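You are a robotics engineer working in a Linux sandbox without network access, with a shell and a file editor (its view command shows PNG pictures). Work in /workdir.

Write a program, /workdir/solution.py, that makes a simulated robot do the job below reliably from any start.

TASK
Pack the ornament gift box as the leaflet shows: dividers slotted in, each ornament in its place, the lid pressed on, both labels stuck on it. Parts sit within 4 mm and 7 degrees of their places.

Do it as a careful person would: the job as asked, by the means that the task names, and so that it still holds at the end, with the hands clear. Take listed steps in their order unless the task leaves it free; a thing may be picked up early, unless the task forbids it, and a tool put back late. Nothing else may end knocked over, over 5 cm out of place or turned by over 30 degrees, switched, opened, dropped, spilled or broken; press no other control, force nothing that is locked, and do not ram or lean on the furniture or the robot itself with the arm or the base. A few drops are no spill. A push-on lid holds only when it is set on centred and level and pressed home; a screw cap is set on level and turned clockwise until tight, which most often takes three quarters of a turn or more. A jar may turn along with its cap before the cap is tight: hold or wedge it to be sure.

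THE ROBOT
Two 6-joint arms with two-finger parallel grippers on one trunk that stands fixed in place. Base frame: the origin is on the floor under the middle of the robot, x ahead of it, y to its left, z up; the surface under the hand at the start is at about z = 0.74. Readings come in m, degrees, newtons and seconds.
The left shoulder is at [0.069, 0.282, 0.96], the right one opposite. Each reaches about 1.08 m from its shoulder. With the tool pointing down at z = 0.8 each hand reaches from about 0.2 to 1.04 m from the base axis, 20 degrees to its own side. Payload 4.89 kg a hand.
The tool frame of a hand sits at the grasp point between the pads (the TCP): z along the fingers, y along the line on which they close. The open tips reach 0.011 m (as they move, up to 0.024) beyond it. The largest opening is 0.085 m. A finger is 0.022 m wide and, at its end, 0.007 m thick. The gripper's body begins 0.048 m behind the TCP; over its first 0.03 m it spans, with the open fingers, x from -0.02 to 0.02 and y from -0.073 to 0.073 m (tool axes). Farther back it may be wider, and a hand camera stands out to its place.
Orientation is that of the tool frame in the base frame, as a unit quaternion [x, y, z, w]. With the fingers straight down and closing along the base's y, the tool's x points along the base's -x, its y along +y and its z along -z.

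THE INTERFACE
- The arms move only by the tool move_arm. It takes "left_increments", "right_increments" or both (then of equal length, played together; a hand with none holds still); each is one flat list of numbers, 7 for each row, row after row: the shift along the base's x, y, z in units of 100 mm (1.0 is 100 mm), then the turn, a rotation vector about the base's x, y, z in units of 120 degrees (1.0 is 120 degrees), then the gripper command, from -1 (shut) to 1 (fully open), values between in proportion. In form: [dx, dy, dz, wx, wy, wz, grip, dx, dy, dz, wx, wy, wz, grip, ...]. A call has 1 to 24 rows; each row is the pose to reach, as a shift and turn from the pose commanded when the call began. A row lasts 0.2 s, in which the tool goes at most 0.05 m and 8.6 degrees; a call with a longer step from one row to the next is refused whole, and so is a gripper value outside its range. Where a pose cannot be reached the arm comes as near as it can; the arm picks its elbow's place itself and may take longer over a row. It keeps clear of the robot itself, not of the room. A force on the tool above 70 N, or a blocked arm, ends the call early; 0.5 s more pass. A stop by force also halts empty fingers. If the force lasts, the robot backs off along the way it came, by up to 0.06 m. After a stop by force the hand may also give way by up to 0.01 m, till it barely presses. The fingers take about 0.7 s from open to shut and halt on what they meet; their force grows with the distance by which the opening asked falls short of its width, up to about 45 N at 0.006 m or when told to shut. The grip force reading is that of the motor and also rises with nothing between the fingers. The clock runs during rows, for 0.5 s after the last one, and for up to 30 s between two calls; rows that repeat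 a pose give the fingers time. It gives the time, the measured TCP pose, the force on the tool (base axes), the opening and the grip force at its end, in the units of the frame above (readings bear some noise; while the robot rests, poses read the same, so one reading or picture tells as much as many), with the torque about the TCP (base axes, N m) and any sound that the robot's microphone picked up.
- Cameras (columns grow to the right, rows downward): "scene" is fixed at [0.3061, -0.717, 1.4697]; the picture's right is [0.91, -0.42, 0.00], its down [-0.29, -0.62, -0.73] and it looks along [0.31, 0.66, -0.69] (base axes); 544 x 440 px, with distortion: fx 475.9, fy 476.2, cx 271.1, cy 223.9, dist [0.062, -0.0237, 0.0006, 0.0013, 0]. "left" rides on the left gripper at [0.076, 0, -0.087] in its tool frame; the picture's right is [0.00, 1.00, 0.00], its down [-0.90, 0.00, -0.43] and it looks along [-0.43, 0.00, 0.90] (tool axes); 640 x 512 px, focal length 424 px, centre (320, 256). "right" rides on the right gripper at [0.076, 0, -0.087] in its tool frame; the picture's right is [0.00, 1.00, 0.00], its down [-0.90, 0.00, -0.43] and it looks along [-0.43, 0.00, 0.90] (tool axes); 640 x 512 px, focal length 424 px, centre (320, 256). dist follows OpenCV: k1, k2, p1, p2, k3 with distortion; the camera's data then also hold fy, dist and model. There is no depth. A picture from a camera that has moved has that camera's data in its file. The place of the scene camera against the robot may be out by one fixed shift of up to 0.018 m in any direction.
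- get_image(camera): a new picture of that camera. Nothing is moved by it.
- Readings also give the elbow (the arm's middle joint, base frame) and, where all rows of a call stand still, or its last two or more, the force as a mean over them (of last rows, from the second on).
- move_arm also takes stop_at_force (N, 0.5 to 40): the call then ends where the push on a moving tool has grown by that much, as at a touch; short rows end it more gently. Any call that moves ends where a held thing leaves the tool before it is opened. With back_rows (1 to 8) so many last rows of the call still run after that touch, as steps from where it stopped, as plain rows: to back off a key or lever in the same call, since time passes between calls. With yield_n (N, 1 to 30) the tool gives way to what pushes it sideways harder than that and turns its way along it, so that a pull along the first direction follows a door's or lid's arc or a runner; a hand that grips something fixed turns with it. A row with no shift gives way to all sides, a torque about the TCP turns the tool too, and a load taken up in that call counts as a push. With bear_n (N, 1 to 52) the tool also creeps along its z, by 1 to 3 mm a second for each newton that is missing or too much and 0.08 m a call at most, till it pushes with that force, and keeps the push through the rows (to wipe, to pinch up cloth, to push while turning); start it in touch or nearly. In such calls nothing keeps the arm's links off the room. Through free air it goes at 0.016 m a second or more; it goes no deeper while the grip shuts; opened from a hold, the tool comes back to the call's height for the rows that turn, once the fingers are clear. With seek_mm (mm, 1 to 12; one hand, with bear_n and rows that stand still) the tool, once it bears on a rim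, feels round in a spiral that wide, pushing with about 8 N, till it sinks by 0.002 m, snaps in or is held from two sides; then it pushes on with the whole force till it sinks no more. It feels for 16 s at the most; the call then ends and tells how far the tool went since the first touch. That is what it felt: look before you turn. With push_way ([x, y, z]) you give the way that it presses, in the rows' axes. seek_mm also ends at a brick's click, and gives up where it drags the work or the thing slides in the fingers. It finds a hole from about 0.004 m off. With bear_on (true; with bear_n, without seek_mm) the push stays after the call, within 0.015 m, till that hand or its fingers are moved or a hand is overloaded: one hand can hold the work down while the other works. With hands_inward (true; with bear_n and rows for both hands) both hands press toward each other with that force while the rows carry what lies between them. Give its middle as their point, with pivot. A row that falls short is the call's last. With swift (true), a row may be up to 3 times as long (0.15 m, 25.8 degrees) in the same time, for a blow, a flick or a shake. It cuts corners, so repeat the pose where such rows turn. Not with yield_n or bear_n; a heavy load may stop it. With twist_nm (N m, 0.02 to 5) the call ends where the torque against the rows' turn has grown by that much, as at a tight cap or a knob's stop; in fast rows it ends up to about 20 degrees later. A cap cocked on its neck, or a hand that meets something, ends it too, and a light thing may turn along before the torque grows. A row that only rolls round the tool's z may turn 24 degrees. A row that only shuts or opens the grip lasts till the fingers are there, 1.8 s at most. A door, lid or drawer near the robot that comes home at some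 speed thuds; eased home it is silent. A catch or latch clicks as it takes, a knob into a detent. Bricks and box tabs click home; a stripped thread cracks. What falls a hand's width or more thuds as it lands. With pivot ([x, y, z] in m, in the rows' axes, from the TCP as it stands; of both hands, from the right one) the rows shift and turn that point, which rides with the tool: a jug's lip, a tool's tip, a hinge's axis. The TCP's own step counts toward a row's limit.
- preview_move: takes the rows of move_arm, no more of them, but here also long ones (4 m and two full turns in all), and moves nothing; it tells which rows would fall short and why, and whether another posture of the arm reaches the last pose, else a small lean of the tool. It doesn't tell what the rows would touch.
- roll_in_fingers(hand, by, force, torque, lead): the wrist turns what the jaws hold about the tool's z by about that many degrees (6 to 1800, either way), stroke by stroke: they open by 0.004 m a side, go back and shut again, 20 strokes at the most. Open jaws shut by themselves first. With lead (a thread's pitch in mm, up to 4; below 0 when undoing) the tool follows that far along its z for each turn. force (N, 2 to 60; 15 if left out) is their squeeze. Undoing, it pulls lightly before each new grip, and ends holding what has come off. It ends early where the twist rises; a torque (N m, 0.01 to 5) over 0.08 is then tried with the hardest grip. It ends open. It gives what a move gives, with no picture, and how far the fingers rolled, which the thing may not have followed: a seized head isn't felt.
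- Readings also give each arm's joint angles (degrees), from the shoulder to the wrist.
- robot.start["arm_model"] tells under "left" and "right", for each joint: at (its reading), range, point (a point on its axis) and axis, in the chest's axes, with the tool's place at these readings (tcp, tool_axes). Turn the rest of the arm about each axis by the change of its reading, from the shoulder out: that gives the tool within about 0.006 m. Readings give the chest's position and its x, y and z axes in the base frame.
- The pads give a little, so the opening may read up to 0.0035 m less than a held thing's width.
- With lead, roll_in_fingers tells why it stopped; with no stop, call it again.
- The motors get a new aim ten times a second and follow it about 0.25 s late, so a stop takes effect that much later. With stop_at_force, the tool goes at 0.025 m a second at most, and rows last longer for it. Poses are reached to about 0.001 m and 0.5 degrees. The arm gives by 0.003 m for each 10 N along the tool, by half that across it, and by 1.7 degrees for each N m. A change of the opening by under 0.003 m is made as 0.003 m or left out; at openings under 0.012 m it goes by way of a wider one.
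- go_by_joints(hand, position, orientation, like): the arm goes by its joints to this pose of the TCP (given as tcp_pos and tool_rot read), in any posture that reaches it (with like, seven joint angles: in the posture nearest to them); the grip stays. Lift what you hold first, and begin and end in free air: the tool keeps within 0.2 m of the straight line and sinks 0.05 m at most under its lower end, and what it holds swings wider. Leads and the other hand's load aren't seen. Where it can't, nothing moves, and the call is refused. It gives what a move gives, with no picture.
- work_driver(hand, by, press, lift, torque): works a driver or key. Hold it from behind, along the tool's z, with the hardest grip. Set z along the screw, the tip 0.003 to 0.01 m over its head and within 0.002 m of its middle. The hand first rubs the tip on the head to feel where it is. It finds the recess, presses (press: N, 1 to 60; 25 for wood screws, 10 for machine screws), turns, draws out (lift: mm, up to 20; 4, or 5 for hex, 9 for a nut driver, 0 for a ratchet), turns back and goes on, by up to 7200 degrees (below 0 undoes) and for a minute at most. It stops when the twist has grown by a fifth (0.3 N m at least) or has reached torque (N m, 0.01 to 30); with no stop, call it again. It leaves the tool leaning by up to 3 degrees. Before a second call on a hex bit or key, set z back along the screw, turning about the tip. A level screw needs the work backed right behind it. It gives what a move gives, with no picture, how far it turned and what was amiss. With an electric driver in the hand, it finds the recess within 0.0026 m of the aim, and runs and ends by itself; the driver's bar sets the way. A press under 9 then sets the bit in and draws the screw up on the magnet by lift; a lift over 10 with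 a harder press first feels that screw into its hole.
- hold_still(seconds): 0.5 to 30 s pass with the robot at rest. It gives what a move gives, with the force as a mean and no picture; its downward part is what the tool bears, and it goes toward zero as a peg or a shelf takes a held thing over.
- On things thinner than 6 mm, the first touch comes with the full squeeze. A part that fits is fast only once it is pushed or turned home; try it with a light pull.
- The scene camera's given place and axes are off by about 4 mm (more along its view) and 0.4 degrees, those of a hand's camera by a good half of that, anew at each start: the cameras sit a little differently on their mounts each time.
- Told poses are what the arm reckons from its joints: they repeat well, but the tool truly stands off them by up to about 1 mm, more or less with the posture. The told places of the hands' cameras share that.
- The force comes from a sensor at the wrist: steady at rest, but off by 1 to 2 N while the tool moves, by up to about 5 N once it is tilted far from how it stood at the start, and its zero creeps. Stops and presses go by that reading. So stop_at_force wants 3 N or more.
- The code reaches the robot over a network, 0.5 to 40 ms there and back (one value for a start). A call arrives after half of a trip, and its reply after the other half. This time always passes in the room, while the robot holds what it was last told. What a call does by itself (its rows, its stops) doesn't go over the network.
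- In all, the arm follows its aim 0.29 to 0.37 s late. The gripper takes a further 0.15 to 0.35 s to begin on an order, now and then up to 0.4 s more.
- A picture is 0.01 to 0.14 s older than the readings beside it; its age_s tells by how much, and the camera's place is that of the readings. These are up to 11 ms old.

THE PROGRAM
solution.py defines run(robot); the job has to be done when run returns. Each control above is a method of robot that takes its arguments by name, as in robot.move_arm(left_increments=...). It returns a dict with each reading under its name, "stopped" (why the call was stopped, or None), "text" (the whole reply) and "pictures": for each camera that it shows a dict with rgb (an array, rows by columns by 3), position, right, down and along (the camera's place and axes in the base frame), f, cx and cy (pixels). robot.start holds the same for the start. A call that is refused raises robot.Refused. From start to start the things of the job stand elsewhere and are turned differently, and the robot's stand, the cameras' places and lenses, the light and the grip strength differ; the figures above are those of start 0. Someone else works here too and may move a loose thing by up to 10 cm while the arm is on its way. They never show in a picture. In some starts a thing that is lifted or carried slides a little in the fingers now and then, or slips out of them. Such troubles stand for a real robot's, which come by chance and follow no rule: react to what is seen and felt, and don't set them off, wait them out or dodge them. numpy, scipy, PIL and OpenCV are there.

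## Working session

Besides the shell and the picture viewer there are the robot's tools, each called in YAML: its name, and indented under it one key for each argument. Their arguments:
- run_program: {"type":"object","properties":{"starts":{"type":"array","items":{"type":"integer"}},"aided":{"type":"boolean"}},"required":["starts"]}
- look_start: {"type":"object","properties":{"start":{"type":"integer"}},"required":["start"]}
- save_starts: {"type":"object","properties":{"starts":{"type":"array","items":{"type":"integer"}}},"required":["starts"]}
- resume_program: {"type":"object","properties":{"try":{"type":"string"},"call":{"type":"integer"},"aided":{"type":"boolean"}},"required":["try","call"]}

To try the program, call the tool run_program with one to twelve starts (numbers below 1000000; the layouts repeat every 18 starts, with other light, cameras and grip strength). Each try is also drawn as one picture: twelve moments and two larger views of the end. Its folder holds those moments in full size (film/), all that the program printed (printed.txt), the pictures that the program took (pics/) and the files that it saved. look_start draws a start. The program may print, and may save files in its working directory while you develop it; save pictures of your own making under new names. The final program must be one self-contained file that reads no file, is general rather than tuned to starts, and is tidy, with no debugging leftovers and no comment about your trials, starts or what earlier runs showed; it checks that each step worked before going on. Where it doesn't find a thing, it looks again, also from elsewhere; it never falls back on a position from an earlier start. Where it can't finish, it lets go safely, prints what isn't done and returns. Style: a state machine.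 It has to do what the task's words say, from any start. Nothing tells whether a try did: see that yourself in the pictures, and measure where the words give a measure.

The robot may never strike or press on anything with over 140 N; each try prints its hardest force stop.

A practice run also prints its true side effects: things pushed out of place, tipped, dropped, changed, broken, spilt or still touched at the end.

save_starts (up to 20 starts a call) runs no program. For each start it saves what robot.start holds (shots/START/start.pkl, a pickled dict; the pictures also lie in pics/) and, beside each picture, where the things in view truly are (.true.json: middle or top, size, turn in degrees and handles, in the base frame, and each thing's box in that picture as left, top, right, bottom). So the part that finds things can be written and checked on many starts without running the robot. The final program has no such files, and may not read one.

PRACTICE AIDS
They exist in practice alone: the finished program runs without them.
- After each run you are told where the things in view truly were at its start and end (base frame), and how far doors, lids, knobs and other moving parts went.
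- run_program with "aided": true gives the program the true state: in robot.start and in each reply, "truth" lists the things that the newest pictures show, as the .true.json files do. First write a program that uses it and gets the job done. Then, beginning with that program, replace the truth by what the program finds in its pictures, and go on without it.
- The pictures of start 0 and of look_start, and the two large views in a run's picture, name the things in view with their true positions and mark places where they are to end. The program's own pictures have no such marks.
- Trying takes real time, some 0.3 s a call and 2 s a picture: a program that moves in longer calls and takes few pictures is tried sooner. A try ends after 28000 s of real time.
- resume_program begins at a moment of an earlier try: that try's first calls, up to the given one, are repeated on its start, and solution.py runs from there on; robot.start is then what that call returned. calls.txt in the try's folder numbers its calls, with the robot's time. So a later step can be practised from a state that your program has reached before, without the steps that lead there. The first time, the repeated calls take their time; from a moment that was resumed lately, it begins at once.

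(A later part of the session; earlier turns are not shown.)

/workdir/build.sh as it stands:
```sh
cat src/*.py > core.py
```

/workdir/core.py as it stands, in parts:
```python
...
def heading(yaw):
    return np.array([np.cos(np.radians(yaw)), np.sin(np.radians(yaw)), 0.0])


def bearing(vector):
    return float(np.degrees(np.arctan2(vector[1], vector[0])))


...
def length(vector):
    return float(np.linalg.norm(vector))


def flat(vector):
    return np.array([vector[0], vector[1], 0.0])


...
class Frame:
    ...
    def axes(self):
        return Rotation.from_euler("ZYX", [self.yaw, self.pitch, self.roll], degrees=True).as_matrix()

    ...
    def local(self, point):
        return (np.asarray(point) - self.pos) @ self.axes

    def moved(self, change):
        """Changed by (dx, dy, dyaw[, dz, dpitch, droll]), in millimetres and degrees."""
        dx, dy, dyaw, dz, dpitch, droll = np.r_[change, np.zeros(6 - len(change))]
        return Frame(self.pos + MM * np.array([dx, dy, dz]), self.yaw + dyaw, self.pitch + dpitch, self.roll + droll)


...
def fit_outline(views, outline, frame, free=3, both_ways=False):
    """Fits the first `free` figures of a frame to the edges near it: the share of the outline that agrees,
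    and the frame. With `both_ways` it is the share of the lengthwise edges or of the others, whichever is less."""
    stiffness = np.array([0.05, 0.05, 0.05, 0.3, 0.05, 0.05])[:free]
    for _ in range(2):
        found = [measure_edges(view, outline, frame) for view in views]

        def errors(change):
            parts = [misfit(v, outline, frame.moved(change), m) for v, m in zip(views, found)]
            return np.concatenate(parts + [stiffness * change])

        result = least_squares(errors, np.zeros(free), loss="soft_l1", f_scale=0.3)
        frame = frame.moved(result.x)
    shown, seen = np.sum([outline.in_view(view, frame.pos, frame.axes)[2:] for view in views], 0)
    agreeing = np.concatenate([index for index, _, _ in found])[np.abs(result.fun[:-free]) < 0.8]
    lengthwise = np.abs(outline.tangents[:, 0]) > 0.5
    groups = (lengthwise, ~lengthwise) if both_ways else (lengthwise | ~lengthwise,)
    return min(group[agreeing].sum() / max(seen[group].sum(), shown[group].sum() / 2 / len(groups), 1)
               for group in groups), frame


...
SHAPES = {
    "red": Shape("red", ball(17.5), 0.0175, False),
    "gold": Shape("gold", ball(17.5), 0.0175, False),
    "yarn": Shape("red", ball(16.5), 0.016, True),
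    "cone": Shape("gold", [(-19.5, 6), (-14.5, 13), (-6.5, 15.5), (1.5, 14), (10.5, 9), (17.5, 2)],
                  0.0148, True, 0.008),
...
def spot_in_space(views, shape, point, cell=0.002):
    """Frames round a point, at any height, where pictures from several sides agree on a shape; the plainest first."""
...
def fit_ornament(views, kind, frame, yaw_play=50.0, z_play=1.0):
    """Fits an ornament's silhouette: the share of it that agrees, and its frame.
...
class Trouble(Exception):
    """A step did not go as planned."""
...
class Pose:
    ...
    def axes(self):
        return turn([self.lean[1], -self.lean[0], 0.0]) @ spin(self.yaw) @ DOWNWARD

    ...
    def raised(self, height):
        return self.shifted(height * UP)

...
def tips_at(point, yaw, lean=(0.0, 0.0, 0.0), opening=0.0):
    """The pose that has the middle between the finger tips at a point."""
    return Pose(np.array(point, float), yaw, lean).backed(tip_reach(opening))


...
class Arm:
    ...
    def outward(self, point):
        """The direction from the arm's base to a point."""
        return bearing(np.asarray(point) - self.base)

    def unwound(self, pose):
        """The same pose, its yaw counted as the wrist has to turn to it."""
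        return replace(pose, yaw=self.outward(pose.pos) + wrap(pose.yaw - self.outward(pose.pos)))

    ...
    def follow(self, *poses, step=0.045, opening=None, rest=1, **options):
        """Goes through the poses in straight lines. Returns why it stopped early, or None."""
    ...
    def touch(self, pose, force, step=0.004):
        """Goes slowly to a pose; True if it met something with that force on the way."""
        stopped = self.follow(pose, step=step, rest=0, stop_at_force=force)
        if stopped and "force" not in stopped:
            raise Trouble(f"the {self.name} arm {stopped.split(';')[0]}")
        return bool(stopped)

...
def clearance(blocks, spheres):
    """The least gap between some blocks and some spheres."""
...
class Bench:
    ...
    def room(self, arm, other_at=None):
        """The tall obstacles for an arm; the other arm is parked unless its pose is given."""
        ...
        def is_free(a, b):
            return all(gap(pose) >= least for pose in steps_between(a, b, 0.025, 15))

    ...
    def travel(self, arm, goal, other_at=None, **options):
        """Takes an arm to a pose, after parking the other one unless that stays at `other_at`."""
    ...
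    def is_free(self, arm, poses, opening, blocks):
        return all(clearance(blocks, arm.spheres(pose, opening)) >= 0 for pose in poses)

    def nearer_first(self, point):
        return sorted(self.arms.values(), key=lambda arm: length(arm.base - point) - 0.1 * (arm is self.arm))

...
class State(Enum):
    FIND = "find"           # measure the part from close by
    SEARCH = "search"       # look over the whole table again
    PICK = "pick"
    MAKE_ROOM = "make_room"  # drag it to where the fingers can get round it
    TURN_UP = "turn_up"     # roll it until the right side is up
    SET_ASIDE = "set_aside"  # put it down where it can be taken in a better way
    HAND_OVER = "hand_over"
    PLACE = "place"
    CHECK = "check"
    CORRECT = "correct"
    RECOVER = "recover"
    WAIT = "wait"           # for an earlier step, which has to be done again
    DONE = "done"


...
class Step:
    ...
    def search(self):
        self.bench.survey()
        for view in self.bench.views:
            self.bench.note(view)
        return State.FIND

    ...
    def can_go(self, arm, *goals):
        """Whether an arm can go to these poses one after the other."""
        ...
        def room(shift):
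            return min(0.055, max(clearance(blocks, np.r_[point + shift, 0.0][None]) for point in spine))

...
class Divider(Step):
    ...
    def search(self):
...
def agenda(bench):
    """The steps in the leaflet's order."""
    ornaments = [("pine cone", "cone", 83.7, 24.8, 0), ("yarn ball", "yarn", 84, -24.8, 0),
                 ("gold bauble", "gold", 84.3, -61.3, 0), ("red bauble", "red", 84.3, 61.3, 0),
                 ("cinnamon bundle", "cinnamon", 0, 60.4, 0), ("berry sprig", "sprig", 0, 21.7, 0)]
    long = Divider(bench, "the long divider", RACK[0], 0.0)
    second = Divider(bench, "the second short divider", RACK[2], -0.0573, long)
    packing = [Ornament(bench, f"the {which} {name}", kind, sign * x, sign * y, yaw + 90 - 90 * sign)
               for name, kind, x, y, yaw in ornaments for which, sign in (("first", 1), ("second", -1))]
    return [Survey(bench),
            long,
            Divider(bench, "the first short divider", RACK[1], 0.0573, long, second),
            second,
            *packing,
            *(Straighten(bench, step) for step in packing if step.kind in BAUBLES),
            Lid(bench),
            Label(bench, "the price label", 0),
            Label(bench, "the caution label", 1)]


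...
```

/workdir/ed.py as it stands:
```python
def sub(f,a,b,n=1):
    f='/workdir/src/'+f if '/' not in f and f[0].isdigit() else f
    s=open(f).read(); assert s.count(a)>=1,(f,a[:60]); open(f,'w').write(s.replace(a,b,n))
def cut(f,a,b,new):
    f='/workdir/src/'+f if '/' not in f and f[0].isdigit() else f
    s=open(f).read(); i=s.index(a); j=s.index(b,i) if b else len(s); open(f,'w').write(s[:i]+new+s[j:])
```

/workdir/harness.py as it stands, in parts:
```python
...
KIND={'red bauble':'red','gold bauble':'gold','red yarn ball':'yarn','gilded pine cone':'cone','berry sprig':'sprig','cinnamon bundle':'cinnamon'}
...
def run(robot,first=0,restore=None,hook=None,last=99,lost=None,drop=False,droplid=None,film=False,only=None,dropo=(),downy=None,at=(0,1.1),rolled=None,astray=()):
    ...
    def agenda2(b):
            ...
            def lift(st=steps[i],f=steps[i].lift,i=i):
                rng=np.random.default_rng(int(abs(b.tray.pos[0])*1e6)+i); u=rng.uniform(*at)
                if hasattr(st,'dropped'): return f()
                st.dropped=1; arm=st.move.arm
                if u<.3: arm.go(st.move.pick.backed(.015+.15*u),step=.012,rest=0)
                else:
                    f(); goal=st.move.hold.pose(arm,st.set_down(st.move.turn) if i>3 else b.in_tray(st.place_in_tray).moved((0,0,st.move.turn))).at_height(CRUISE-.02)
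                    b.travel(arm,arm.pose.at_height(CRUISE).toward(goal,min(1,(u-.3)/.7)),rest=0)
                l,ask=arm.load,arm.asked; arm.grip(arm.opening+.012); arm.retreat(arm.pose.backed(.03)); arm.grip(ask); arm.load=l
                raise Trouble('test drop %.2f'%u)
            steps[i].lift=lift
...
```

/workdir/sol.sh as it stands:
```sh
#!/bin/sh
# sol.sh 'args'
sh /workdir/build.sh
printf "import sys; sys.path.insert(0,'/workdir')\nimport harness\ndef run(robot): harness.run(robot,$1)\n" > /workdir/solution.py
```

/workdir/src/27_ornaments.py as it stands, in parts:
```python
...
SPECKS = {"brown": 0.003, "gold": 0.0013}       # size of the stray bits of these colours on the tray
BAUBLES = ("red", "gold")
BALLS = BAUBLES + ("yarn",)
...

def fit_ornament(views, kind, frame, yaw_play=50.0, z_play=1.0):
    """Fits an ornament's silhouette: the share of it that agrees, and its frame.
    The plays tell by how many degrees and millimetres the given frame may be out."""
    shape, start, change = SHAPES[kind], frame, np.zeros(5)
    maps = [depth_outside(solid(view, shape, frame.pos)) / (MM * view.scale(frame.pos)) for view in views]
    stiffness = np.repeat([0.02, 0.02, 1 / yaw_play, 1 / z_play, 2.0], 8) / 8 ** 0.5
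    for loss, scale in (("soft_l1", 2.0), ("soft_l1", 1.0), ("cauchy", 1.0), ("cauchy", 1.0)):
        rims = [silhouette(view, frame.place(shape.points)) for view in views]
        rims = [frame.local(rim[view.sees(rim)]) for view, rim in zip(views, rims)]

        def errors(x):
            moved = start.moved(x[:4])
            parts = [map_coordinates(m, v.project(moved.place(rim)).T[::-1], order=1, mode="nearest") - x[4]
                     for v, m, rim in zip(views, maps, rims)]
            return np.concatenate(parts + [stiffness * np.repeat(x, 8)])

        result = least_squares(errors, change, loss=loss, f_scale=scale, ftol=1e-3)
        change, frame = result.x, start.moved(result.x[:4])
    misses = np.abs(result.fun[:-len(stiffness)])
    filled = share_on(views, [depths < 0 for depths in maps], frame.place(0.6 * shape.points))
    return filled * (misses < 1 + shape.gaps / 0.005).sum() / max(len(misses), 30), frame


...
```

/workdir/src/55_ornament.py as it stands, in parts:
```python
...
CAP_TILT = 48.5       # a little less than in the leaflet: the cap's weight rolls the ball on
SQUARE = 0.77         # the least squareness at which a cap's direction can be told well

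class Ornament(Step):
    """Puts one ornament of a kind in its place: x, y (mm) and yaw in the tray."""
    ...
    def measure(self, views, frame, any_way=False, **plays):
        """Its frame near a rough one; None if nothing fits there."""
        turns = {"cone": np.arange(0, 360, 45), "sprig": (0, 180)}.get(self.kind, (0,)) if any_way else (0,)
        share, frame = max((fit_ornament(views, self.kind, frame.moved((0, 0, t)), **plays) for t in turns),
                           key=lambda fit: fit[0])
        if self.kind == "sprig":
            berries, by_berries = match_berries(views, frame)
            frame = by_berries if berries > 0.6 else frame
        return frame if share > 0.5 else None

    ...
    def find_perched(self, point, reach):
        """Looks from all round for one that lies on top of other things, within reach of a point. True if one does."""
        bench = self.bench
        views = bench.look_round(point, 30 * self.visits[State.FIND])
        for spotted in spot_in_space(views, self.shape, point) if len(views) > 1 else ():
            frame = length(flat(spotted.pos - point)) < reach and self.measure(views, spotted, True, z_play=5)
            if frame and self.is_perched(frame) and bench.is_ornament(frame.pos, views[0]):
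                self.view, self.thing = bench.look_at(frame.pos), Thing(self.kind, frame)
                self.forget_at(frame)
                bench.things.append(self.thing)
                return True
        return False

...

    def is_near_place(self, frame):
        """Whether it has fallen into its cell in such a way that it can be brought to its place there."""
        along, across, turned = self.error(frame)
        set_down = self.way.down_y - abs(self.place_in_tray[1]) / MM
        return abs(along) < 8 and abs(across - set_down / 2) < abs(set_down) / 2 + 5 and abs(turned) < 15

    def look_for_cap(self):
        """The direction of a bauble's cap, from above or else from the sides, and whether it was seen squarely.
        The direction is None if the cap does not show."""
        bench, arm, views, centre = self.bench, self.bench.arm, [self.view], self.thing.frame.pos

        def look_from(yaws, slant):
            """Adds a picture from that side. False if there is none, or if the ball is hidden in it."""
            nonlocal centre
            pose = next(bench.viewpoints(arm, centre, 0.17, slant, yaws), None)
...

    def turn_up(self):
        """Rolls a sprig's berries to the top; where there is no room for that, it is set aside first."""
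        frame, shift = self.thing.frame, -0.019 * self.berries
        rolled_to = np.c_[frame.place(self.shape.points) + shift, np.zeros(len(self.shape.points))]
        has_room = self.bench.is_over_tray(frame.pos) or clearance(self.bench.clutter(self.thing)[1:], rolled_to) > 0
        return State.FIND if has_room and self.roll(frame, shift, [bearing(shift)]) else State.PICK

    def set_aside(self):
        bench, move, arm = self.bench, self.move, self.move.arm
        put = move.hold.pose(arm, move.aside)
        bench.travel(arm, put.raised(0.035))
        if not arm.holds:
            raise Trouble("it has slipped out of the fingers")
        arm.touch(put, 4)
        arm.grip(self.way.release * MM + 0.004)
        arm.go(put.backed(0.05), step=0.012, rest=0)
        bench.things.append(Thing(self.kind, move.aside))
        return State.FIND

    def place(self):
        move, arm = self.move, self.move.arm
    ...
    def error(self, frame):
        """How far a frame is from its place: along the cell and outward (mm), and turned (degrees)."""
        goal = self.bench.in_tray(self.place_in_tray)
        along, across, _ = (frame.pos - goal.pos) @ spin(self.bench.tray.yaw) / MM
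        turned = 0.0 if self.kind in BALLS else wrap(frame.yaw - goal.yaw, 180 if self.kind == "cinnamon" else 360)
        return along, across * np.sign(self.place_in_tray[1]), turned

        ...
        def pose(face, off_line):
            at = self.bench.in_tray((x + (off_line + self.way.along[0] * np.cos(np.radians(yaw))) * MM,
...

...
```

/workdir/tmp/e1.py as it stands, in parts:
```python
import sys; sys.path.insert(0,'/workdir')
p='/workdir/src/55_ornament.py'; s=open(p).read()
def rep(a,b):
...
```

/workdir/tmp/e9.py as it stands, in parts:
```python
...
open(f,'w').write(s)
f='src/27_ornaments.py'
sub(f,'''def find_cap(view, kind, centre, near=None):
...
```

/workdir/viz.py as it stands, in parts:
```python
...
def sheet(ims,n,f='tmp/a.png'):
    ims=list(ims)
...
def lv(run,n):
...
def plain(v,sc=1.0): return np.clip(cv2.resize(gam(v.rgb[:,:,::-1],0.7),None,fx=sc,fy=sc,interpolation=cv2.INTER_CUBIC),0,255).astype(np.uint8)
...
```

```bash
cd /workdir && cat > dd.py <<'E'
# dd.py RUN : one line per dropped thing
import glob,re,sys
for f in sorted(glob.glob(f'runs/{sys.argv[1]}_*/log.txt')):
    for blk in re.split(r'\n(?=#)',open(f).read()):
        if 'test drop' not in blk or blk.startswith(('#16','#17','#18','#19')): continue
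        L=blk.split('\n'); i=next(i for i,l in enumerate(L) if 'test drop' in l); L2=L[i+1:]
        d=next((re.search(r'(\w+)>\w+ @(\d+).*DROPPED at (\[.*?\]) (e\S+) (t\d+)',l) for l in L2 if 'DROPPED' in l),None)
        seq=''.join({'find':'f','search':'S','pick':'p','make_room':'M','turn_up':'U','set_aside':'A','place':'P','check':'c','correct':'C','recover':'R'}[m[1]] if (m:=re.match(r'   (\w+)>',l)) else ('!' if l.startswith('the ') else '') for l in L2)
        end=re.search(r'check>done.*seen ([\d.]+) (\S+).*?TRUE (\[.*?\]) tilt (\d+)',blk)
        print(f[14:17],L[0].split(' @')[0].replace('the first ','').replace('the second ','').strip()[:14],'|',d and (d[1][:3]+d[2]+re.sub(r'\.\d*\s*',' ',re.sub(r'\s+',' ',d[3])).replace('  ',' ')+d[4]+' '+d[5]),'|',seq,'|',end and ('done',end[1],end[4]) or 'FAIL')
E
python3 dd.py 109
```

```text
133 #7 yarn ball | fin237[ -0 -59 -24 ]e2.1 t144 | RcfpPcCc | ('done', '1.3', '144')
133 #9 gold bauble | fin321[-22 135 -28 ]e4.4 t121 | RcfpAfpPc | ('done', '0.4', '49')
133 #10 red bauble | fin409[ 152 -204 -28 ]e3.8 t123 | RcfpAfpPc | ('done', '0.9', '47')
133 #11 red bauble | fin492[-29 -31 -21 ]e4.7 t58 | RcfpAfpPc | ('done', '1.5', '47')
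133 #13 cinnamon b | rec611[ 19 -47 -7 ]e4.8 t26 | RpfpfpPcCcCc | ('done', '0.5', '0')
133 #14 berry spri | fin707[ 0 27 -26 ]e2.1 t0 | RcfcCc | ('done', '0.7', '0')
133 #15 berry spri | rec741[ 15 -21 -10 ]e10.8 t106 | RpAffUfUfUfUfUfUf | FAIL
134 #7 yarn ball | fin235[-132 205 -28 ]e2.5 t164 | RcfpPcCc | ('done', '1.0', '164')
134 #9 gold bauble | fin312[-91 59 -21 ]e4.3 t55 | Rcfc | ('done', '6.7', '55')
134 #10 red bauble | rec343[89 80 19 ]e3.3 t52 | RpPc | ('done', '1.7', '47')
134 #11 red bauble | fin404[-23 -63 -24 ]e1.9 t124 | RcfpAfpAfpPc | ('done', '2.2', '47')
134 #13 cinnamon b | rec542[ 26 -21 -7 ]e5.5 t27 | Rp!RcffpAfpPcCc | ('done', '0.6', '120')
134 #14 berry spri | fin658[ -4 20 -26 ]e3.1 t180 | RcfUpMfUpMfUpMfUp!RcfUfUf | FAIL
135 #7 yarn ball | fin244[-91 17 -23 ]e3.1 t157 | Rcfp!Rcfp!Rcfp!Rcfp!Rcfp! | FAIL
135 #9 gold bauble | fin367[-92 60 -20 ]e4.6 t32 | RcfpMfc | ('done', '3.7', '27')
135 #10 red bauble | rec415[79 78 19 ]e1.5 t46 | RpPc | ('done', '1.7', '47')
135 #11 red bauble | fin472[ 4 -54 -24 ]e2.7 t130 | RcfpAfpPc | ('done', '1.3', '47')
135 #13 cinnamon b | rec575[30 15 -5 ]e1.2 t68 | Rpfpf!Rcfpfpfp!Rcfpfpfp!Rc | FAIL
135 #14 berry spri | fin741[ 60 162 -29 ]e6.3 t109 | RcfUfUfUfUfUfUf | FAIL
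135 #15 berry spri | fin885[ 15 -48 -25 ]e4.0 t109 | RcfUfUpAfUf | FAIL
136 #7 yarn ball | fin235[-79 -52 -23 ]e3.0 t111 | RcfpMfpMfpMfpMfpMfpMfp | FAIL
136 #9 gold bauble | rec374[-75 -42 -1 ]e3.3 t77 | RpAfpAfpPc | ('done', '2.0', '79')
136 #10 red bauble | fin485[ 75 53 -20 ]e4.5 t31 | RcfpMfc | ('done', '3.2', '9')
136 #11 red bauble | rec532[-75 -36 -2 ]e3.9 t78 | RpAfpAfpPc | ('done', '8.4', '40')
136 #13 cinnamon b | None | Rcfp!R!R!R!R! | FAIL
136 #14 berry spri | None | RcfpMfpfUfpfpfpPcCc | FAIL
136 #15 berry spri | fin896[ 65 -125 -29 ]e3.5 t109 | RcfUfUfUpfU!RcfU!RcfUpAf | FAIL
137 #7 yarn ball | fin244[-92 39 -24 ]e3.0 t130 | RcfpPcCc | ('done', '0.8', '130')
137 #9 gold bauble | fin323[-75 62 -20 ]e4.9 t24 | RcfpMfc | ('done', '4.0', '12')
137 #10 red bauble | fin377[ 79 61 -22 ]e3.1 t78 | Rcfc | ('done', '7.0', '78')
137 #11 red bauble | fin427[-87 -50 -22 ]e3.8 t76 | RcfpMfc | ('done', '5.0', '72')
137 #13 cinnamon b | fin508[ 1 -45 -28 ]e2.3 t0 | RcfcCc | ('done', '1.4', '0')
137 #14 berry spri | rec542[-26 -35 -9 ]e3.4 t99 | RpfUpMfpfpfpPcCc | ('done', '0.9', '0')
137 #15 berry spri | fin693[-10 -30 -25 ]e4.1 t109 | RcfUpMfUpMfUpMfUpMfUpMfUpMf | FAIL
138 #7 yarn ball | fin240[-24 62 -23 ]e3.3 t25 | RcfpAfpPcCc | ('done', '0.6', '41')
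138 #9 gold bauble | fin343[-88 61 -23 ]e3.9 t97 | Rcfc | ('done', '2.3', '97')
138 #10 red bauble | fin385[263 54 -26 ]e2.8 t78 | RcfpPc | ('done', '1.1', '47')
138 #11 red bauble | fin438[-84 -60 -21 ]e4.6 t56 | Rcfc | ('done', '1.0', '56')
138 #13 cinnamon b | fin503[ 30 -56 -5 ]e25.7 t64 | Rcfp!Rcf!R!Rcf!Rcf! | FAIL
138 #14 berry spri | fin615[ 1 31 -26 ]e2.1 t0 | RcfcCc | ('done', '1.2', '0')
138 #15 berry spri | fin660[174 -62 -29 ]e6.5 t71 | RcfUfUpAfUfUfUfUf | FAIL
```

```bash
cd /workdir; for s in 135 138; do awk '/^#13 /,/^#14 /' runs/109_start$s/log.txt | grep -v "check>find\|recover>check" | cut -c1-130 | head -16; done; cat > t_p5.py <<'E'
from viz import *
import os
ims=[]
for r,lo,hi in (('135',560,575),('138',480,493),('133',597,611)):
    ns=[n for n in sorted(int(os.path.basename(f)[1:5]) for f in glob.glob(f'runs/109_start{r}/v*.pkl')) if lo<=n<=hi]
    vs=[lv('runs/109_start'+r,n) for n in ns]; vs=[v for v in vs if v.d['tag'][1]=='recover'][1:5]; T=vs[0].tray
    print(r,ns,[((T.local(x['centre'])*1000).round(),x['yaw']) for x in vs[0].truth if 'cinn' in x['name']])
    for f in spot_in_space(vs,SHAPES['cinnamon'],T.pos): s,g=fit_ornament(vs,'cinnamon',f,z_play=5); print('   ',(T.local(f.pos)*1000).round(),f.yaw,'%.2f'%s,(T.local(g.pos)*1000).round(1),g.yaw)
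    ims+=[plain(v,.6) for v in vs]+[plain(vs[0],.6)*0]*(4-len(vs))
sheet(ims,4)
E
python3 t_p5.py
```

```text
#13 the second cinnamon bundle  @546 t=1243
   find>find @548 cpu 0
   find>pick @550 cpu 0
the second cinnamon bundle: test drop 0.85
   recover>pick @575 cpu 2 DROPPED at [30.2 15.  -5. ] e1.2 t68
   pick>find @578 cpu 15 left lean 12 yaw -193 open 42 w 85.0 ASIDE
   find>pick @590 cpu 2 DROPPED at [30.2 15.  -5. ] e10.6 t68
   pick>find @593 cpu 1 left lean 0 yaw -192 open 42 w 85.0 ASIDE
   find>pick @605 cpu 2 DROPPED at [30.2 15.  -5. ] e9.1 t68
      ! 612 stopped in row 2 (left hand): the held thing left the tool; the commanded pose is now the  w 25.2
      ! 614 stopped in row 2 (left hand): the held thing left the tool; the commanded pose is now the  w 27.4
      ! 617 stopped in row 2 (left hand): the held thing left the tool; the commanded pose is now the  w 29.9
      ! 619 stopped in row 2 (left hand): the held thing left the tool; the commanded pose is now the  w 22.3
      ! 620 stopped in row 2 (left hand): the held thing left the tool; the commanded pose is now the  w 27.7
      ! 622 stopped in row 2 (left hand): the held thing left the tool; the commanded pose is now the  w 21.2
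the second cinnamon bundle: the fingers closed to 21.2 mm
#13 the second cinnamon bundle  @465 t=984
   find>find @468 cpu 0
   find>pick @470 cpu 0
the second cinnamon bundle: test drop 0.92
   find>pick @503 cpu 2 DROPPED at [ 30.5 -56.3  -5. ] e25.7 t64
   pick>make_room @503 cpu 70 left lean 0 yaw 2 open 42 w 85.3 
the second cinnamon bundle: no arm can take it
   find>pick @516 cpu 2 DROPPED at [ 30.5 -56.3  -5. ] e4.0 t64
      ! 526 stopped in row 5 (left hand): the held thing left the tool; the commanded pose is now the  w 24.8
the second cinnamon bundle: the left arm stopped in row 5 (left hand): the held thing left the tool
   recover>pick @540 cpu 2 DROPPED at [ 28.7 -49.5  -6. ] e8.0 t64
the second cinnamon bundle: the fingers met something on the way down
   find>pick @557 cpu 2 DROPPED at [ 29.7 -49.3  -6. ] e24.3 t64
the second cinnamon bundle: the fingers met something on the way down
   find>pick @574 cpu 1 DROPPED at [ 28.7 -49.5  -6. ] e24.7 t64
the second cinnamon bundle: the fingers met something on the way down
135 [564, 567, 569, 571, 573, 575] [(array([30., 15., -5.]), -8.0), (array([  1.,  61., -28.]), 2.0)]
    [  2.  62. -24.] 0.0 0.95 [  1.9  61.4 -27.1] 2.0561566021280218
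    [34. 15.  0.] 165.0 0.70 [30.  15.4 -3.9] 166.59987621662302
    [ 30.  11. -28.] 165.0 0.65 [30.  15.1 -5.1] 166.37336588583258
    [ -9.  36. -16.] 142.5 0.44 [ -4.4  37.  -23.4] 144.98317590720828
    [ 2. 62.  4.] 0.0 0.96 [  1.9  61.4 -27.1] 2.0514450486132647
138 [484, 486, 488, 490, 492] [(array([  1.,  61., -28.]), -98.0), (array([ 31., -56.,  -5.]), -97.0)]
    [  0.  61. -24.] 82.5 0.95 [  0.8  60.6 -26.3] 82.50138291789992
    [ 29. -57.  -8.] 82.5 0.48 [ 32.5 -53.9 -17.6] 88.93670496967613
133 [601, 603, 605, 607, 609, 611] [(array([ 19., -48.,  -7.]), -81.0), (array([  1.,  61., -28.]), 89.0)]
    [  2.  60. -24.] 90.0 0.95 [  1.3  61.1 -26. ] 89.4071754771495
    [ 22. -48.  -8.] 97.5 0.59 [ 21.  -48.7 -11.4] 93.97197337044436
    [ 26. -44.  20.] 97.5 0.61 [ 20.8 -48.6 -10.7] 93.91213992024666
```

View /workdir/tmp/a.png

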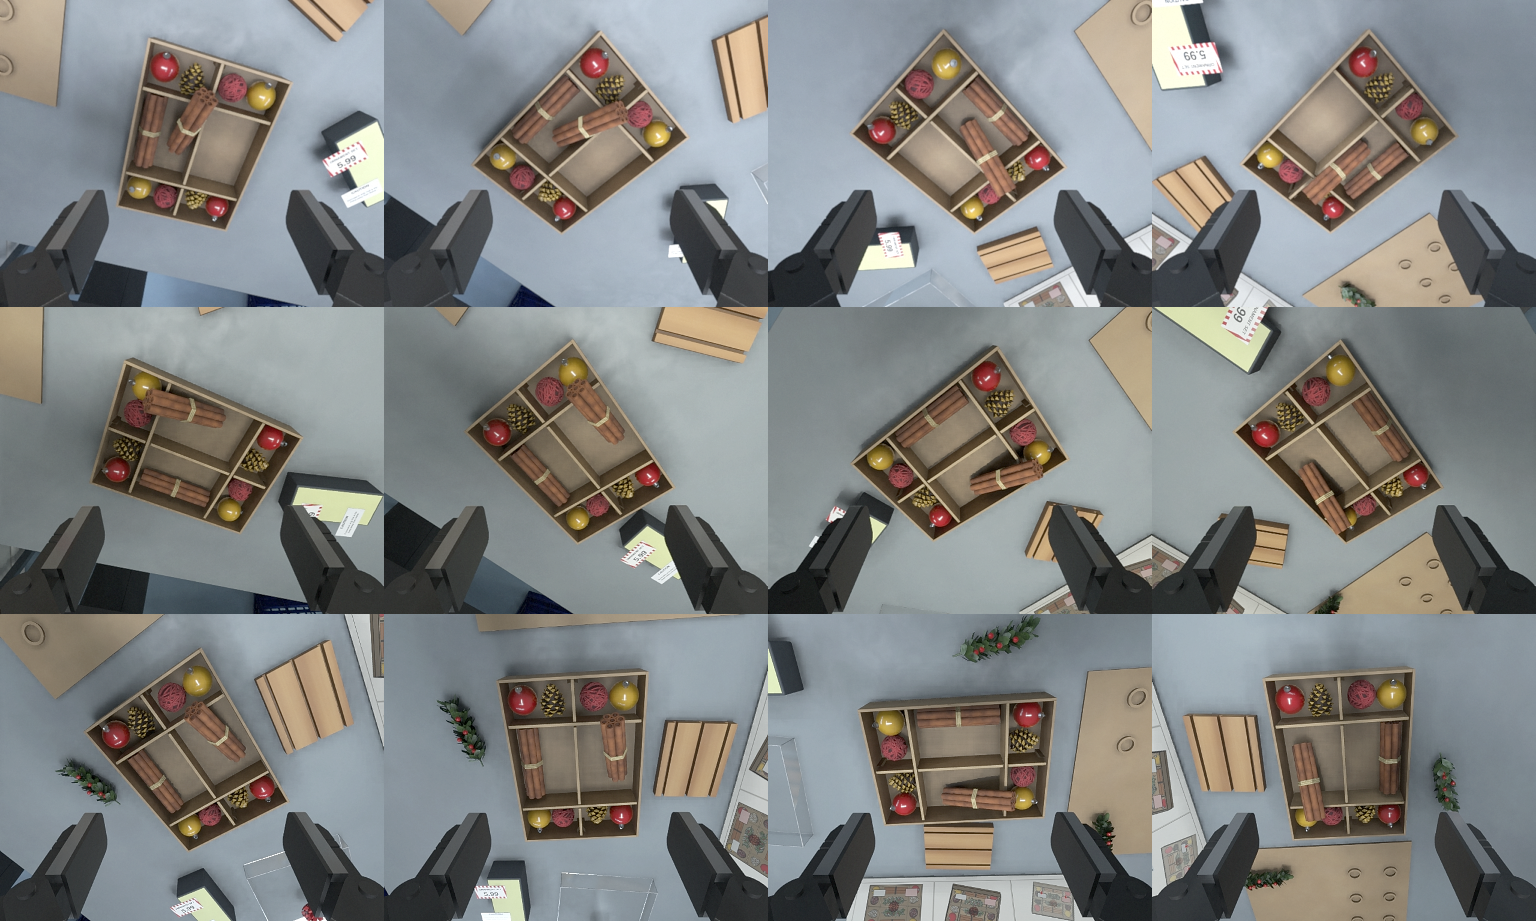

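```bash
cd /workdir && python3 - <<'E'
from ed import *
f='27_ornaments.py'
sub(f,'''yaw_play=50.0, z_play=1.0):''','''yaw_play=50.0, z_play=1.0, pitch_play=0.0):''')
sub(f,'''    shape, start, change = SHAPES[kind], frame, np.zeros(5)
''','''    plays = np.array([play for play in (50.0, 50.0, yaw_play, z_play, pitch_play, SIZE_PLAY) if play])
    shape, start, change = SHAPES[kind], frame, np.zeros(len(plays))
''')
sub(f,'''np.repeat([0.02, 0.02, 1 / yaw_play, 1 / z_play, 2.0], 8)''','''np.repeat(1 / plays, 8)''')
sub(f,'start.moved(x[:4])','start.moved(x[:-1])'); sub(f,'- x[4]','- x[-1]'); sub(f,'result.x[:4]','result.x[:-1]')
sub(f,'''BAUBLES = ("red"''','''SIZE_PLAY = 0.5                                 # by how many millimetres a silhouette may seem too large or small
BAUBLES = ("red"''')
f='55_ornament.py'
sub(f,'''        share, frame = max((fit_ornament(views, self.kind, frame.moved((0, 0, t)), **plays) for t in turns),
                           key=lambda fit: fit[0])
        if self.kind == "sprig":''','''        pitches = (-25, 0, 25) if plays.get("pitch_play") else (0,)
        share, frame = max((fit_ornament(views, self.kind, frame.moved((0, 0, turned, 0, pitch)), **plays)
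                            for turned in turns for pitch in pitches), key=lambda fit: fit[0])
        if self.kind == "sprig" and not frame.pitch:''')
sub(f,'''        for spotted in spot_in_space(views, self.shape, point) if len(views) > 1 else ():
            frame = length(flat(spotted.pos - point)) < reach and self.measure(views, spotted, True, z_play=5)
''','''        plays = {"z_play": 5, "pitch_play": 0 if self.kind in BALLS else 30}
        for spotted in spot_in_space(views, self.shape, point) if len(views) > 1 else ():
            frame = length(flat(spotted.pos - point)) < reach and self.measure(views, spotted, True, **plays)
''')
E
sh build.sh; cat > t_p6.py <<'E'
from viz import *
import os,sys,time,multiprocessing as mp
from harness import KIND
def one(r):
    ns=sorted(int(os.path.basename(f)[1:5]) for f in glob.glob(f'{r}/v*.pkl')); out=[]; grp=[]; done=set()
    for n in ns:
        v=lv(r,n); tag=v.d['tag']; kind=tag and next((k for k in sys.argv[2].split(',') if k in tag[0]),None)
        ax=v.axes[:,2]; aim=v.pos+.32*ax
        if not kind or tag[1] not in('find','recover','search') or not .75<aim[2]<.79 or ax[2]<-.97: grp=[]; continue
        if grp and length(grp[0][1]-aim)>.015: grp=[]
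        grp.append((v,aim))
        if len(grp)==4:
            vs=[g[0] for g in grp]; grp=[]; T=v.tray; st=Ornament(None,'',kind,0,0,0)
            for x in v.truth:
                c=np.array(x['centre'])
                if KIND.get(x['name'])!=kind or length(flat(c-aim))>.12 or (tuple(c) in done) or (kind!='cone' and c[2]<.763): continue
                done.add(tuple(c)); t=time.time()
                sp=[f for f in spot_in_space(vs,st.shape,aim) if length(f.pos-c)<.035]
                g=sp and st.measure(vs,sp[0],True,z_play=5,pitch_play=30)
                out.append(f"{r[-3:]}:{n} {kind} true {(T.local(c)*1000).round()} y{x['yaw']} t{x['tilt']} -> "+(f'err {((g.pos-c)*1000).round(1)} y{g.yaw:.0f} p{g.pitch:.0f} {time.time()-t:.0f}s' if g else f'NONE {len(sp)}'))
    return out
print('\n'.join(sum(mp.Pool(6).map(one,sorted(glob.glob(f'runs/{sys.argv[1]}_*'))),[])))
E
python3 t_p6.py 109 cinnamon,sprig
```

```text
133:609 cinnamon true [ 19. -48.  -7.] y-81.0 t26 -> err [ 0.6  0.8 -0.2] y99 p-26 6s
133:739 sprig true [ 15. -21. -10.] y-125.0 t106 -> err [-1.1  8.7  4.3] y93 p-25 5s
134:540 cinnamon true [ 26. -21.  -7.] y-150.0 t27 -> err [-1.3  0.5  0.7] y29 p-26 6s
135:573 cinnamon true [30. 15. -5.] y-8.0 t68 -> err [0.5 0.6 1.2] y172 p28 6s
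135:634 cinnamon true [40. 14. -5.] y-6.0 t66 -> err [0.4 0.5 0.9] y174 p29 4s
137:540 sprig true [-26. -35.  -9.] y-158.0 t99 -> err [5.  5.3 6.6] y43 p-28 6s
137:574 sprig true [-35. -36. -10.] y-172.0 t105 -> err [5.  6.1 3.3] y43 p-22 5s
137:640 sprig true [-33. -35. -10.] y-173.0 t105 -> err [5.5 5.7 4.1] y42 p-23 2s
138:492 cinnamon true [ 31. -56.  -5.] y-97.0 t64 -> err [ 0.4 -1.   0.6] y83 p-30 6s
138:538 cinnamon true [ 29. -49.  -6.] y-96.0 t64 -> err [-0.4  0.1  0.8] y85 p-30 4s
138:557 cinnamon true [ 30. -49.  -6.] y-96.0 t64 -> err [ 0.1 -1.1  0.2] y84 p-28 3s
```

```bash
cd /workdir && python3 - <<'E'
from ed import *
f='55_ornament.py'
cut(f,'    def turn_up','    def set_aside','''    def turn_up(self):
        """Topples a sprig onto its back with a rising nudge; where there is no room for that, it is set aside first."""
        bench, frame, away = self.bench, self.thing.frame, -self.berries
        clutter = bench.clutter(self.thing)[1:]
        toppled = np.c_[frame.place(self.shape.points) + 0.015 * away, np.zeros(len(self.shape.points))]
        stroke = [frame.pos + MM * (ahead * away + up * UP) for ahead, up in NUDGE]
        for lean, arm, twist in itertools.product((0, 20), bench.nearer_first(frame.pos), (0, 180)):
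            path = [arm.unwound(tips_at(point, bearing(away) + twist, lean * heading(arm.outward(frame.pos)), 0.014))
                    for point in stroke]
            if (clearance(clutter, toppled) > 0 and self.can_go(arm, path[0].raised(0.04))
                    and bench.is_free(arm, path, 0.014, np.vstack([bench.room(arm), clutter]))):
                bench.travel(arm, path[0].raised(0.04), opening=0.014, rest=3)
                if arm.touch(path[0], 4):
                    raise Trouble("the fingers met something beside it")
                arm.follow(*path[1:], step=0.003, stop_at_force=6)
                arm.go(arm.pose.raised(0.05), step=0.012, rest=0)
                return State.FIND
        return State.PICK

''')
sub(f,'''SQUARE = 0.77 ''','''NUDGE = (-32, 4), (-26, 5), (0, 13)     # the finger tips' way past a sprig's middle: ahead and up, in millimetres
SQUARE = 0.77 ''')
cut(f,'    def is_near_place','    def look_for_cap','''    def is_near_place(self, frame):
        """Whether it has fallen into its cell in such a way that it can be brought to its place there."""
        along, across, turned = self.error(frame)
        set_down = self.way.down_y - abs(self.place_in_tray[1]) / MM
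        rolls = 7 * (self.kind in BALLS)
        return abs(along) < 8 + rolls and abs(across - set_down / 2) < abs(set_down) / 2 + 5 + rolls and abs(turned) < 15

''')
E
sh sol.sh "dropo=(4,5,14,15),at=(0.3,0.65),only=(0,1,2,3,4,5,14,15)"; python3 -c "import core"
```

```text
(no output)
```

run_program:
  starts: [139,140,141,142,143,144]
  aided: true

```text
start 139: the program ran to its end; ended at 1084 s after 497 calls; force stops 0; side effects: none; picture: runs/110_start139/film.png
truly, at the start (base frame, m): large kraft tray middle [0.621, 0.005, 0.762], turned 77.0 degrees; long divider middle [0.78, 0.03, 0.764], turned -106.0 degrees; short divider middle [0.813, 0.02, 0.764], turned -106.0 degrees; short divider middle [0.846, 0.011, 0.764], turned -106.0 degrees; red bauble middle [0.659, 0.482, 0.764], turned 12.0 degrees; red bauble middle [0.482, 0.218, 0.76], turned -92.0 degrees; gold bauble middle [0.718, 0.179, 0.76], turned -129.0 degrees; gold bauble middle [0.736, 0.472, 0.764], turned -173.0 degrees; red yarn ball middle [0.573, 0.517, 0.756], turned 41.0 degrees; red yarn ball middle [0.635, 0.344, 0.76], turned -179.0 degrees; gilded pine cone middle [0.773, 0.42, 0.759], turned 180.0 degrees; gilded pine cone middle [0.773, 0.3, 0.759], turned 0.0 degrees; berry sprig middle [0.615, 0.176, 0.754], turned 77.0 degrees; cinnamon bundle middle [0.953, 0.466, 0.754], turned -21.0 degrees; berry sprig middle [0.869, 0.265, 0.758], turned 57.0 degrees; cinnamon bundle middle [0.982, 0.365, 0.752], turned -119.0 degrees
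truly, at the end (base frame, m): large kraft tray middle [0.607, -0.03, 0.762], turned 83.0 degrees; long divider middle [0.607, -0.03, 0.762], turned -97.0 degrees; short divider middle [0.615, 0.027, 0.762], turned 173.0 degrees; short divider middle [0.6, -0.087, 0.762], turned 173.0 degrees; red bauble middle [0.659, 0.482, 0.764], turned 12.0 degrees; gold bauble middle [0.736, 0.472, 0.764], turned -173.0 degrees; red yarn ball middle [0.573, 0.517, 0.756], turned 41.0 degrees; gilded pine cone middle [0.631, -0.113, 0.763], turned 17.0 degrees; berry sprig middle [0.425, -0.136, 0.755], turned -98.0 degrees; striped price label middle [0.665, -0.183, 0.78], turned -5.0 degrees; plain caution label middle [0.626, -0.22, 0.78], turned -37.0 degrees; clear rosette lid middle [0.845, -0.21, 0.766], turned -90.0 degrees
Not done: the second pine cone (test drop 0.50); the first berry sprig (test drop 0.52); the second berry sprig (it was not found)
calls 497 pics 140 t 1083.6

start 140: the program ran to its end; ended at 1199 s after 551 calls; force stops 0; side effects: none; picture: runs/110_start140/film.png
truly, at the start (base frame, m): large kraft tray middle [0.606, -0.061, 0.762], turned 110.0 degrees; long divider middle [0.848, -0.025, 0.764], turned -90.0 degrees; short divider middle [0.882, -0.025, 0.764], turned -90.0 degrees; short divider middle [0.916, -0.025, 0.764], turned -90.0 degrees; red bauble middle [0.422, 0.11, 0.76], turned -156.0 degrees; red bauble middle [0.691, 0.168, 0.764], turned 8.0 degrees; gold bauble middle [0.886, 0.089, 0.76], turned -74.0 degrees; gold bauble middle [0.641, 0.144, 0.764], turned -85.0 degrees; red yarn ball middle [0.638, 0.444, 0.756], turned 102.0 degrees; red yarn ball middle [0.53, 0.136, 0.756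], turned -120.0 degrees; gilded pine cone middle [0.775, 0.319, 0.759], turned -178.0 degrees; gilded pine cone middle [0.779, 0.199, 0.759], turned 2.0 degrees; berry sprig middle [0.501, 0.316, 0.754], turned -98.0 degrees; cinnamon bundle middle [0.932, 0.36, 0.755], turned -24.0 degrees; berry sprig middle [0.793, 0.1, 0.757], turned 23.0 degrees; cinnamon bundle middle [0.892, 0.223, 0.756], turned -92.0 degrees
truly, at the end (base frame, m): large kraft tray middle [0.607, -0.063, 0.762], turned 108.0 degrees; long divider middle [0.607, -0.063, 0.762], turned -72.0 degrees; short divider middle [0.589, -0.008, 0.762], turned -162.0 degrees; short divider middle [0.625, -0.118, 0.762], turned -162.0 degrees; red bauble middle [0.422, 0.11, 0.76], turned -156.0 degrees; red bauble middle [0.691, 0.168, 0.764], turned 8.0 degrees; gold bauble middle [0.922, 0.074, 0.757], turned -107.0 degrees; gold bauble middle [0.641, 0.144, 0.764], turned -85.0 degrees; red yarn ball middle [0.53, 0.136, 0.756], turned -120.0 degrees; gilded pine cone middle [0.655, -0.133, 0.759], turned 17.0 degrees; gilded pine cone middle [0.556, 0.01, 0.762], turned -39.0 degrees; berry sprig middle [0.501, 0.316, 0.754], turned -98.0 degrees; cinnamon bundle middle [0.932, 0.36, 0.755], turned -24.0 degrees; berry sprig middle [0.797, 0.044, 0.755], turned 121.0 degrees; cinnamon bundle middle [0.892, 0.223, 0.756], turned -92.0 degrees; striped price label middle [0.613, -0.281, 0.78], turned 19.0 degrees
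Not done: the first pine cone (it seems to be 0 mm and 7 degrees off its place); the first berry sprig (the fingers met something on the way down); the second berry sprig (test drop 0.49)
calls 551 pics 156 t 1198.8

start 141: the program ran to its end; ended at 1217 s after 548 calls; force stops 0; side effects: none; picture: runs/110_start141/film.png
truly, at the start (base frame, m): large kraft tray middle [0.439, -0.077, 0.762], turned -38.0 degrees; long divider middle [0.659, -0.115, 0.764], turned -108.0 degrees; short divider middle [0.691, -0.126, 0.764], turned -108.0 degrees; short divider middle [0.724, -0.136, 0.764], turned -108.0 degrees; red bauble middle [0.832, 0.32, 0.76], turned -126.0 degrees; red bauble middle [0.717, 0.253, 0.764], turned -145.0 degrees; gold bauble middle [0.642, 0.077, 0.76], turned 90.0 degrees; gold bauble middle [0.475, 0.136, 0.764], turned 177.0 degrees; red yarn ball middle [0.422, 0.118, 0.756], turned -95.0 degrees; red yarn ball middle [0.494, 0.358, 0.76], turned -119.0 degrees; gilded pine cone middle [0.623, 0.32, 0.759], turned 180.0 degrees; gilded pine cone middle [0.623, 0.2, 0.759], turned 0.0 degrees; berry sprig middle [0.679, 0.396, 0.757], turned -125.0 degrees; cinnamon bundle middle [0.832, 0.26, 0.752], turned -177.0 degrees; berry sprig middle [0.3, 0.274, 0.754], turned -3.0 degrees; cinnamon bundle middle [0.682, 0.15, 0.756], turned 5.0 degrees
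truly, at the end (base frame, m): large kraft tray middle [0.438, -0.078, 0.762], turned -39.0 degrees; long divider middle [0.438, -0.078, 0.762], turned 141.0 degrees; short divider middle [0.483, -0.114, 0.762], turned -128.0 degrees; berry sprig middle [0.195, 0.282, 0.755], turned -29.0 degrees; striped price label middle [0.535, -0.263, 0.78], turned -37.0 degrees; plain caution label middle [0.496, -0.313, 0.78], turned -37.0 degrees; clear rosette lid middle [0.769, -0.407, 0.766], turned 8.0 degrees; label dispenser middle [0.535, -0.303, 0.76], turned -127.0 degrees
Not done: the second pine cone (test drop 0.46); the first berry sprig (the right arm fell short); the second berry sprig (the right arm fell short)
calls 548 pics 138 t 1217.3

start 142: the program ran to its end; ended at 1459 s after 580 calls; force stops 0; side effects: none; picture: runs/110_start142/film.png
truly, at the start (base frame, m): large kraft tray middle [0.393, 0.053, 0.762], turned -7.0 degrees; long divider middle [0.697, 0.093, 0.764], turned -89.0 degrees; short divider middle [0.731, 0.094, 0.764], turned -89.0 degrees; short divider middle [0.765, 0.095, 0.764], turned -89.0 degrees; red bauble middle [0.53, 0.471, 0.764], turned 17.0 degrees; red bauble middle [0.605, 0.204, 0.76], turned -4.0 degrees; gold bauble middle [0.621, 0.508, 0.76], turned 92.0 degrees; gold bauble middle [0.415, 0.396, 0.76], turned 83.0 degrees; red yarn ball middle [0.377, 0.518, 0.756], turned -66.0 degrees; red yarn ball middle [0.407, 0.261, 0.756], turned -101.0 degrees; gilded pine cone middle [0.628, 0.427, 0.759], turned -179.0 degrees; gilded pine cone middle [0.63, 0.307, 0.759], turned 1.0 degrees; berry sprig middle [0.606, 0.05, 0.754], turned 46.0 degrees; cinnamon bundle middle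 [0.76, 0.516, 0.755], turned -151.0 degrees; berry sprig middle [0.741, 0.345, 0.758], turned 12.0 degrees; cinnamon bundle middle [0.879, 0.399, 0.752], turned -89.0 degrees
truly, at the end (base frame, m): large kraft tray middle [0.393, 0.052, 0.762], turned -9.0 degrees; long divider middle [0.393, 0.052, 0.762], turned -9.0 degrees; short divider middle [0.45, 0.044, 0.762], turned -98.0 degrees; gilded pine cone middle [0.477, 0.067, 0.76], turned 33.0 degrees; berry sprig middle [0.341, -0.13, 0.754], turned 72.0 degrees; striped price label middle [0.486, -0.176, 0.78], turned 9.0 degrees; plain caution label middle [0.496, -0.239, 0.78], turned 9.0 degrees; clear rosette lid middle [0.679, -0.174, 0.766], turned -95.0 degrees; label dispenser middle [0.515, -0.204, 0.76], turned -81.0 degrees
Not done: the first pine cone (it seems to be 9 mm and 11 degrees off its place); the second pine cone (no arm can take it); the first berry sprig (test drop 0.53); the second berry sprig (test drop 0.40)
calls 580 pics 164 t 1458.5

start 143: the program ran to its end; ended at 774 s after 378 calls; force stops 0; side effects: none; picture: runs/110_start143/film.png
truly, at the start (base frame, m): large kraft tray middle [0.579, -0.003, 0.762], turned 167.0 degrees; long divider middle [0.848, -0.025, 0.764], turned -90.0 degrees; short divider middle [0.882, -0.025, 0.764], turned -90.0 degrees; short divider middle [0.916, -0.025, 0.764], turned -90.0 degrees; red bauble middle [0.562, 0.328, 0.756], turned -78.0 degrees; red bauble middle [0.778, -0.109, 0.76], turned -148.0 degrees; gold bauble middle [0.714, 0.331, 0.765], turned -166.0 degrees; gold bauble middle [0.792, 0.446, 0.76], turned -161.0 degrees; red yarn ball middle [0.598, 0.259, 0.756], turned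 158.0 degrees; red yarn ball middle [0.508, 0.153, 0.756], turned -42.0 degrees; gilded pine cone middle [0.773, 0.32, 0.759], turned 180.0 degrees; gilded pine cone middle [0.773, 0.2, 0.759], turned 0.0 degrees; berry sprig middle [0.755, -0.009, 0.754], turned -20.0 degrees; cinnamon bundle middle [0.882, 0.297, 0.756], turned -177.0 degrees; berry sprig middle [0.869, 0.202, 0.758], turned 34.0 degrees; cinnamon bundle middle [1.011, 0.273, 0.752], turned -76.0 degrees
truly, at the end (base frame, m): large kraft tray middle [0.577, 0.001, 0.762], turned 166.0 degrees; long divider middle [0.576, 0.002, 0.762], turned 166.0 degrees; short divider middle [0.52, 0.016, 0.762], turned -104.0 degrees; short divider middle [0.631, -0.013, 0.762], turned -104.0 degrees; red bauble middle [0.562, 0.328, 0.756], turned -78.0 degrees; red bauble middle [0.799, -0.146, 0.756], turned -151.0 degrees; gold bauble middle [0.713, 0.331, 0.765], turned -166.0 degrees; gold bauble middle [0.792, 0.446, 0.76], turned -161.0 degrees; red yarn ball middle [0.598, 0.259, 0.756], turned 158.0 degrees; red yarn ball middle [0.508, 0.153, 0.756], turned -42.0 degrees; gilded pine cone middle [0.663, 0.005, 0.76], turned 74.0 degrees; gilded pine cone middle [0.49, -0.002, 0.76], turned -103.0 degrees; berry sprig middle [0.571, -0.019, 0.758], turned -104.0 degrees; cinnamon bundle middle [0.882, 0.297, 0.756], turned -177.0 degrees; berry sprig middle [0.583, 0.022, 0.758], turned 76.0 degrees; cinnamon bundle middle [1.011, 0.273, 0.752], turned -76.0 degrees
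The box is packed.
calls 378 pics 95 t 774.4

start 144: the program ran to its end; ended at 1042 s after 481 calls; force stops 0; side effects: gb sprig1 on the floor; picture: runs/110_start144/film.png
truly, at the start (base frame, m): large kraft tray middle [0.674, -0.017, 0.762], turned -93.0 degrees; long divider middle [0.795, -0.017, 0.764], turned -89.0 degrees; short divider middle [0.829, -0.016, 0.764], turned -89.0 degrees; short divider middle [0.863, -0.015, 0.764], turned -89.0 degrees; red bauble middle [0.613, 0.172, 0.764], turned 70.0 degrees; red bauble middle [0.479, 0.311, 0.76], turned 46.0 degrees; gold bauble middle [0.717, 0.26, 0.764], turned -2.0 degrees; gold bauble middle [0.827, 0.187, 0.764], turned -169.0 degrees; red yarn ball middle [0.83, 0.093, 0.756], turned 101.0 degrees; red yarn ball middle [0.407, 0.286, 0.756], turned -175.0 degrees; gilded pine cone middle [0.731, 0.325, 0.759], turned -180.0 degrees; gilded pine cone middle [0.732, 0.205, 0.759], turned 0.0 degrees; berry sprig middle [0.717, 0.413, 0.757], turned 57.0 degrees; cinnamon bundle middle [0.845, 0.329, 0.756], turned -90.0 degrees; berry sprig middle [0.509, 0.053, 0.754], turned 179.0 degrees; cinnamon bundle middle [1.006, 0.342, 0.752], turned -86.0 degrees
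truly, at the end (base frame, m): large kraft tray middle [0.678, -0.1, 0.762], turned -94.0 degrees; long divider middle [0.678, -0.102, 0.762], turned -94.0 degrees; short divider middle [0.682, -0.044, 0.762], turned 178.0 degrees; short divider middle [0.674, -0.159, 0.762], turned 176.0 degrees; red bauble middle [0.614, 0.173, 0.764], turned 71.0 degrees; red bauble middle [0.479, 0.311, 0.76], turned 46.0 degrees; gold bauble middle [0.707, 0.247, 0.763], turned -12.0 degrees; gold bauble middle [0.828, 0.188, 0.764], turned -168.0 degrees; red yarn ball middle [0.83, 0.093, 0.756], turned 98.0 degrees; red yarn ball middle [0.407, 0.286, 0.756], turned -175.0 degrees; gilded pine cone middle [0.696, -0.185, 0.759], turned -5.0 degrees; gilded pine cone middle [0.659, -0.023, 0.758], turned 137.0 degrees; berry sprig middle [0.753, 0.341, 0.758], turned -123.0 degrees; cinnamon bundle middle [0.845, 0.33, 0.756], turned -89.0 degrees; cinnamon bundle middle [1.006, 0.342, 0.752], turned -86.0 degrees; striped price label middle [0.473, -0.164, 0.78], turned 19.0 degrees
Not done: the first pine cone (it seems to be 6 mm and 29 degrees off its place); the first berry sprig (test drop 0.55); the second berry sprig (test drop 0.44)
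calls 481 pics 135 t 1042.4
```

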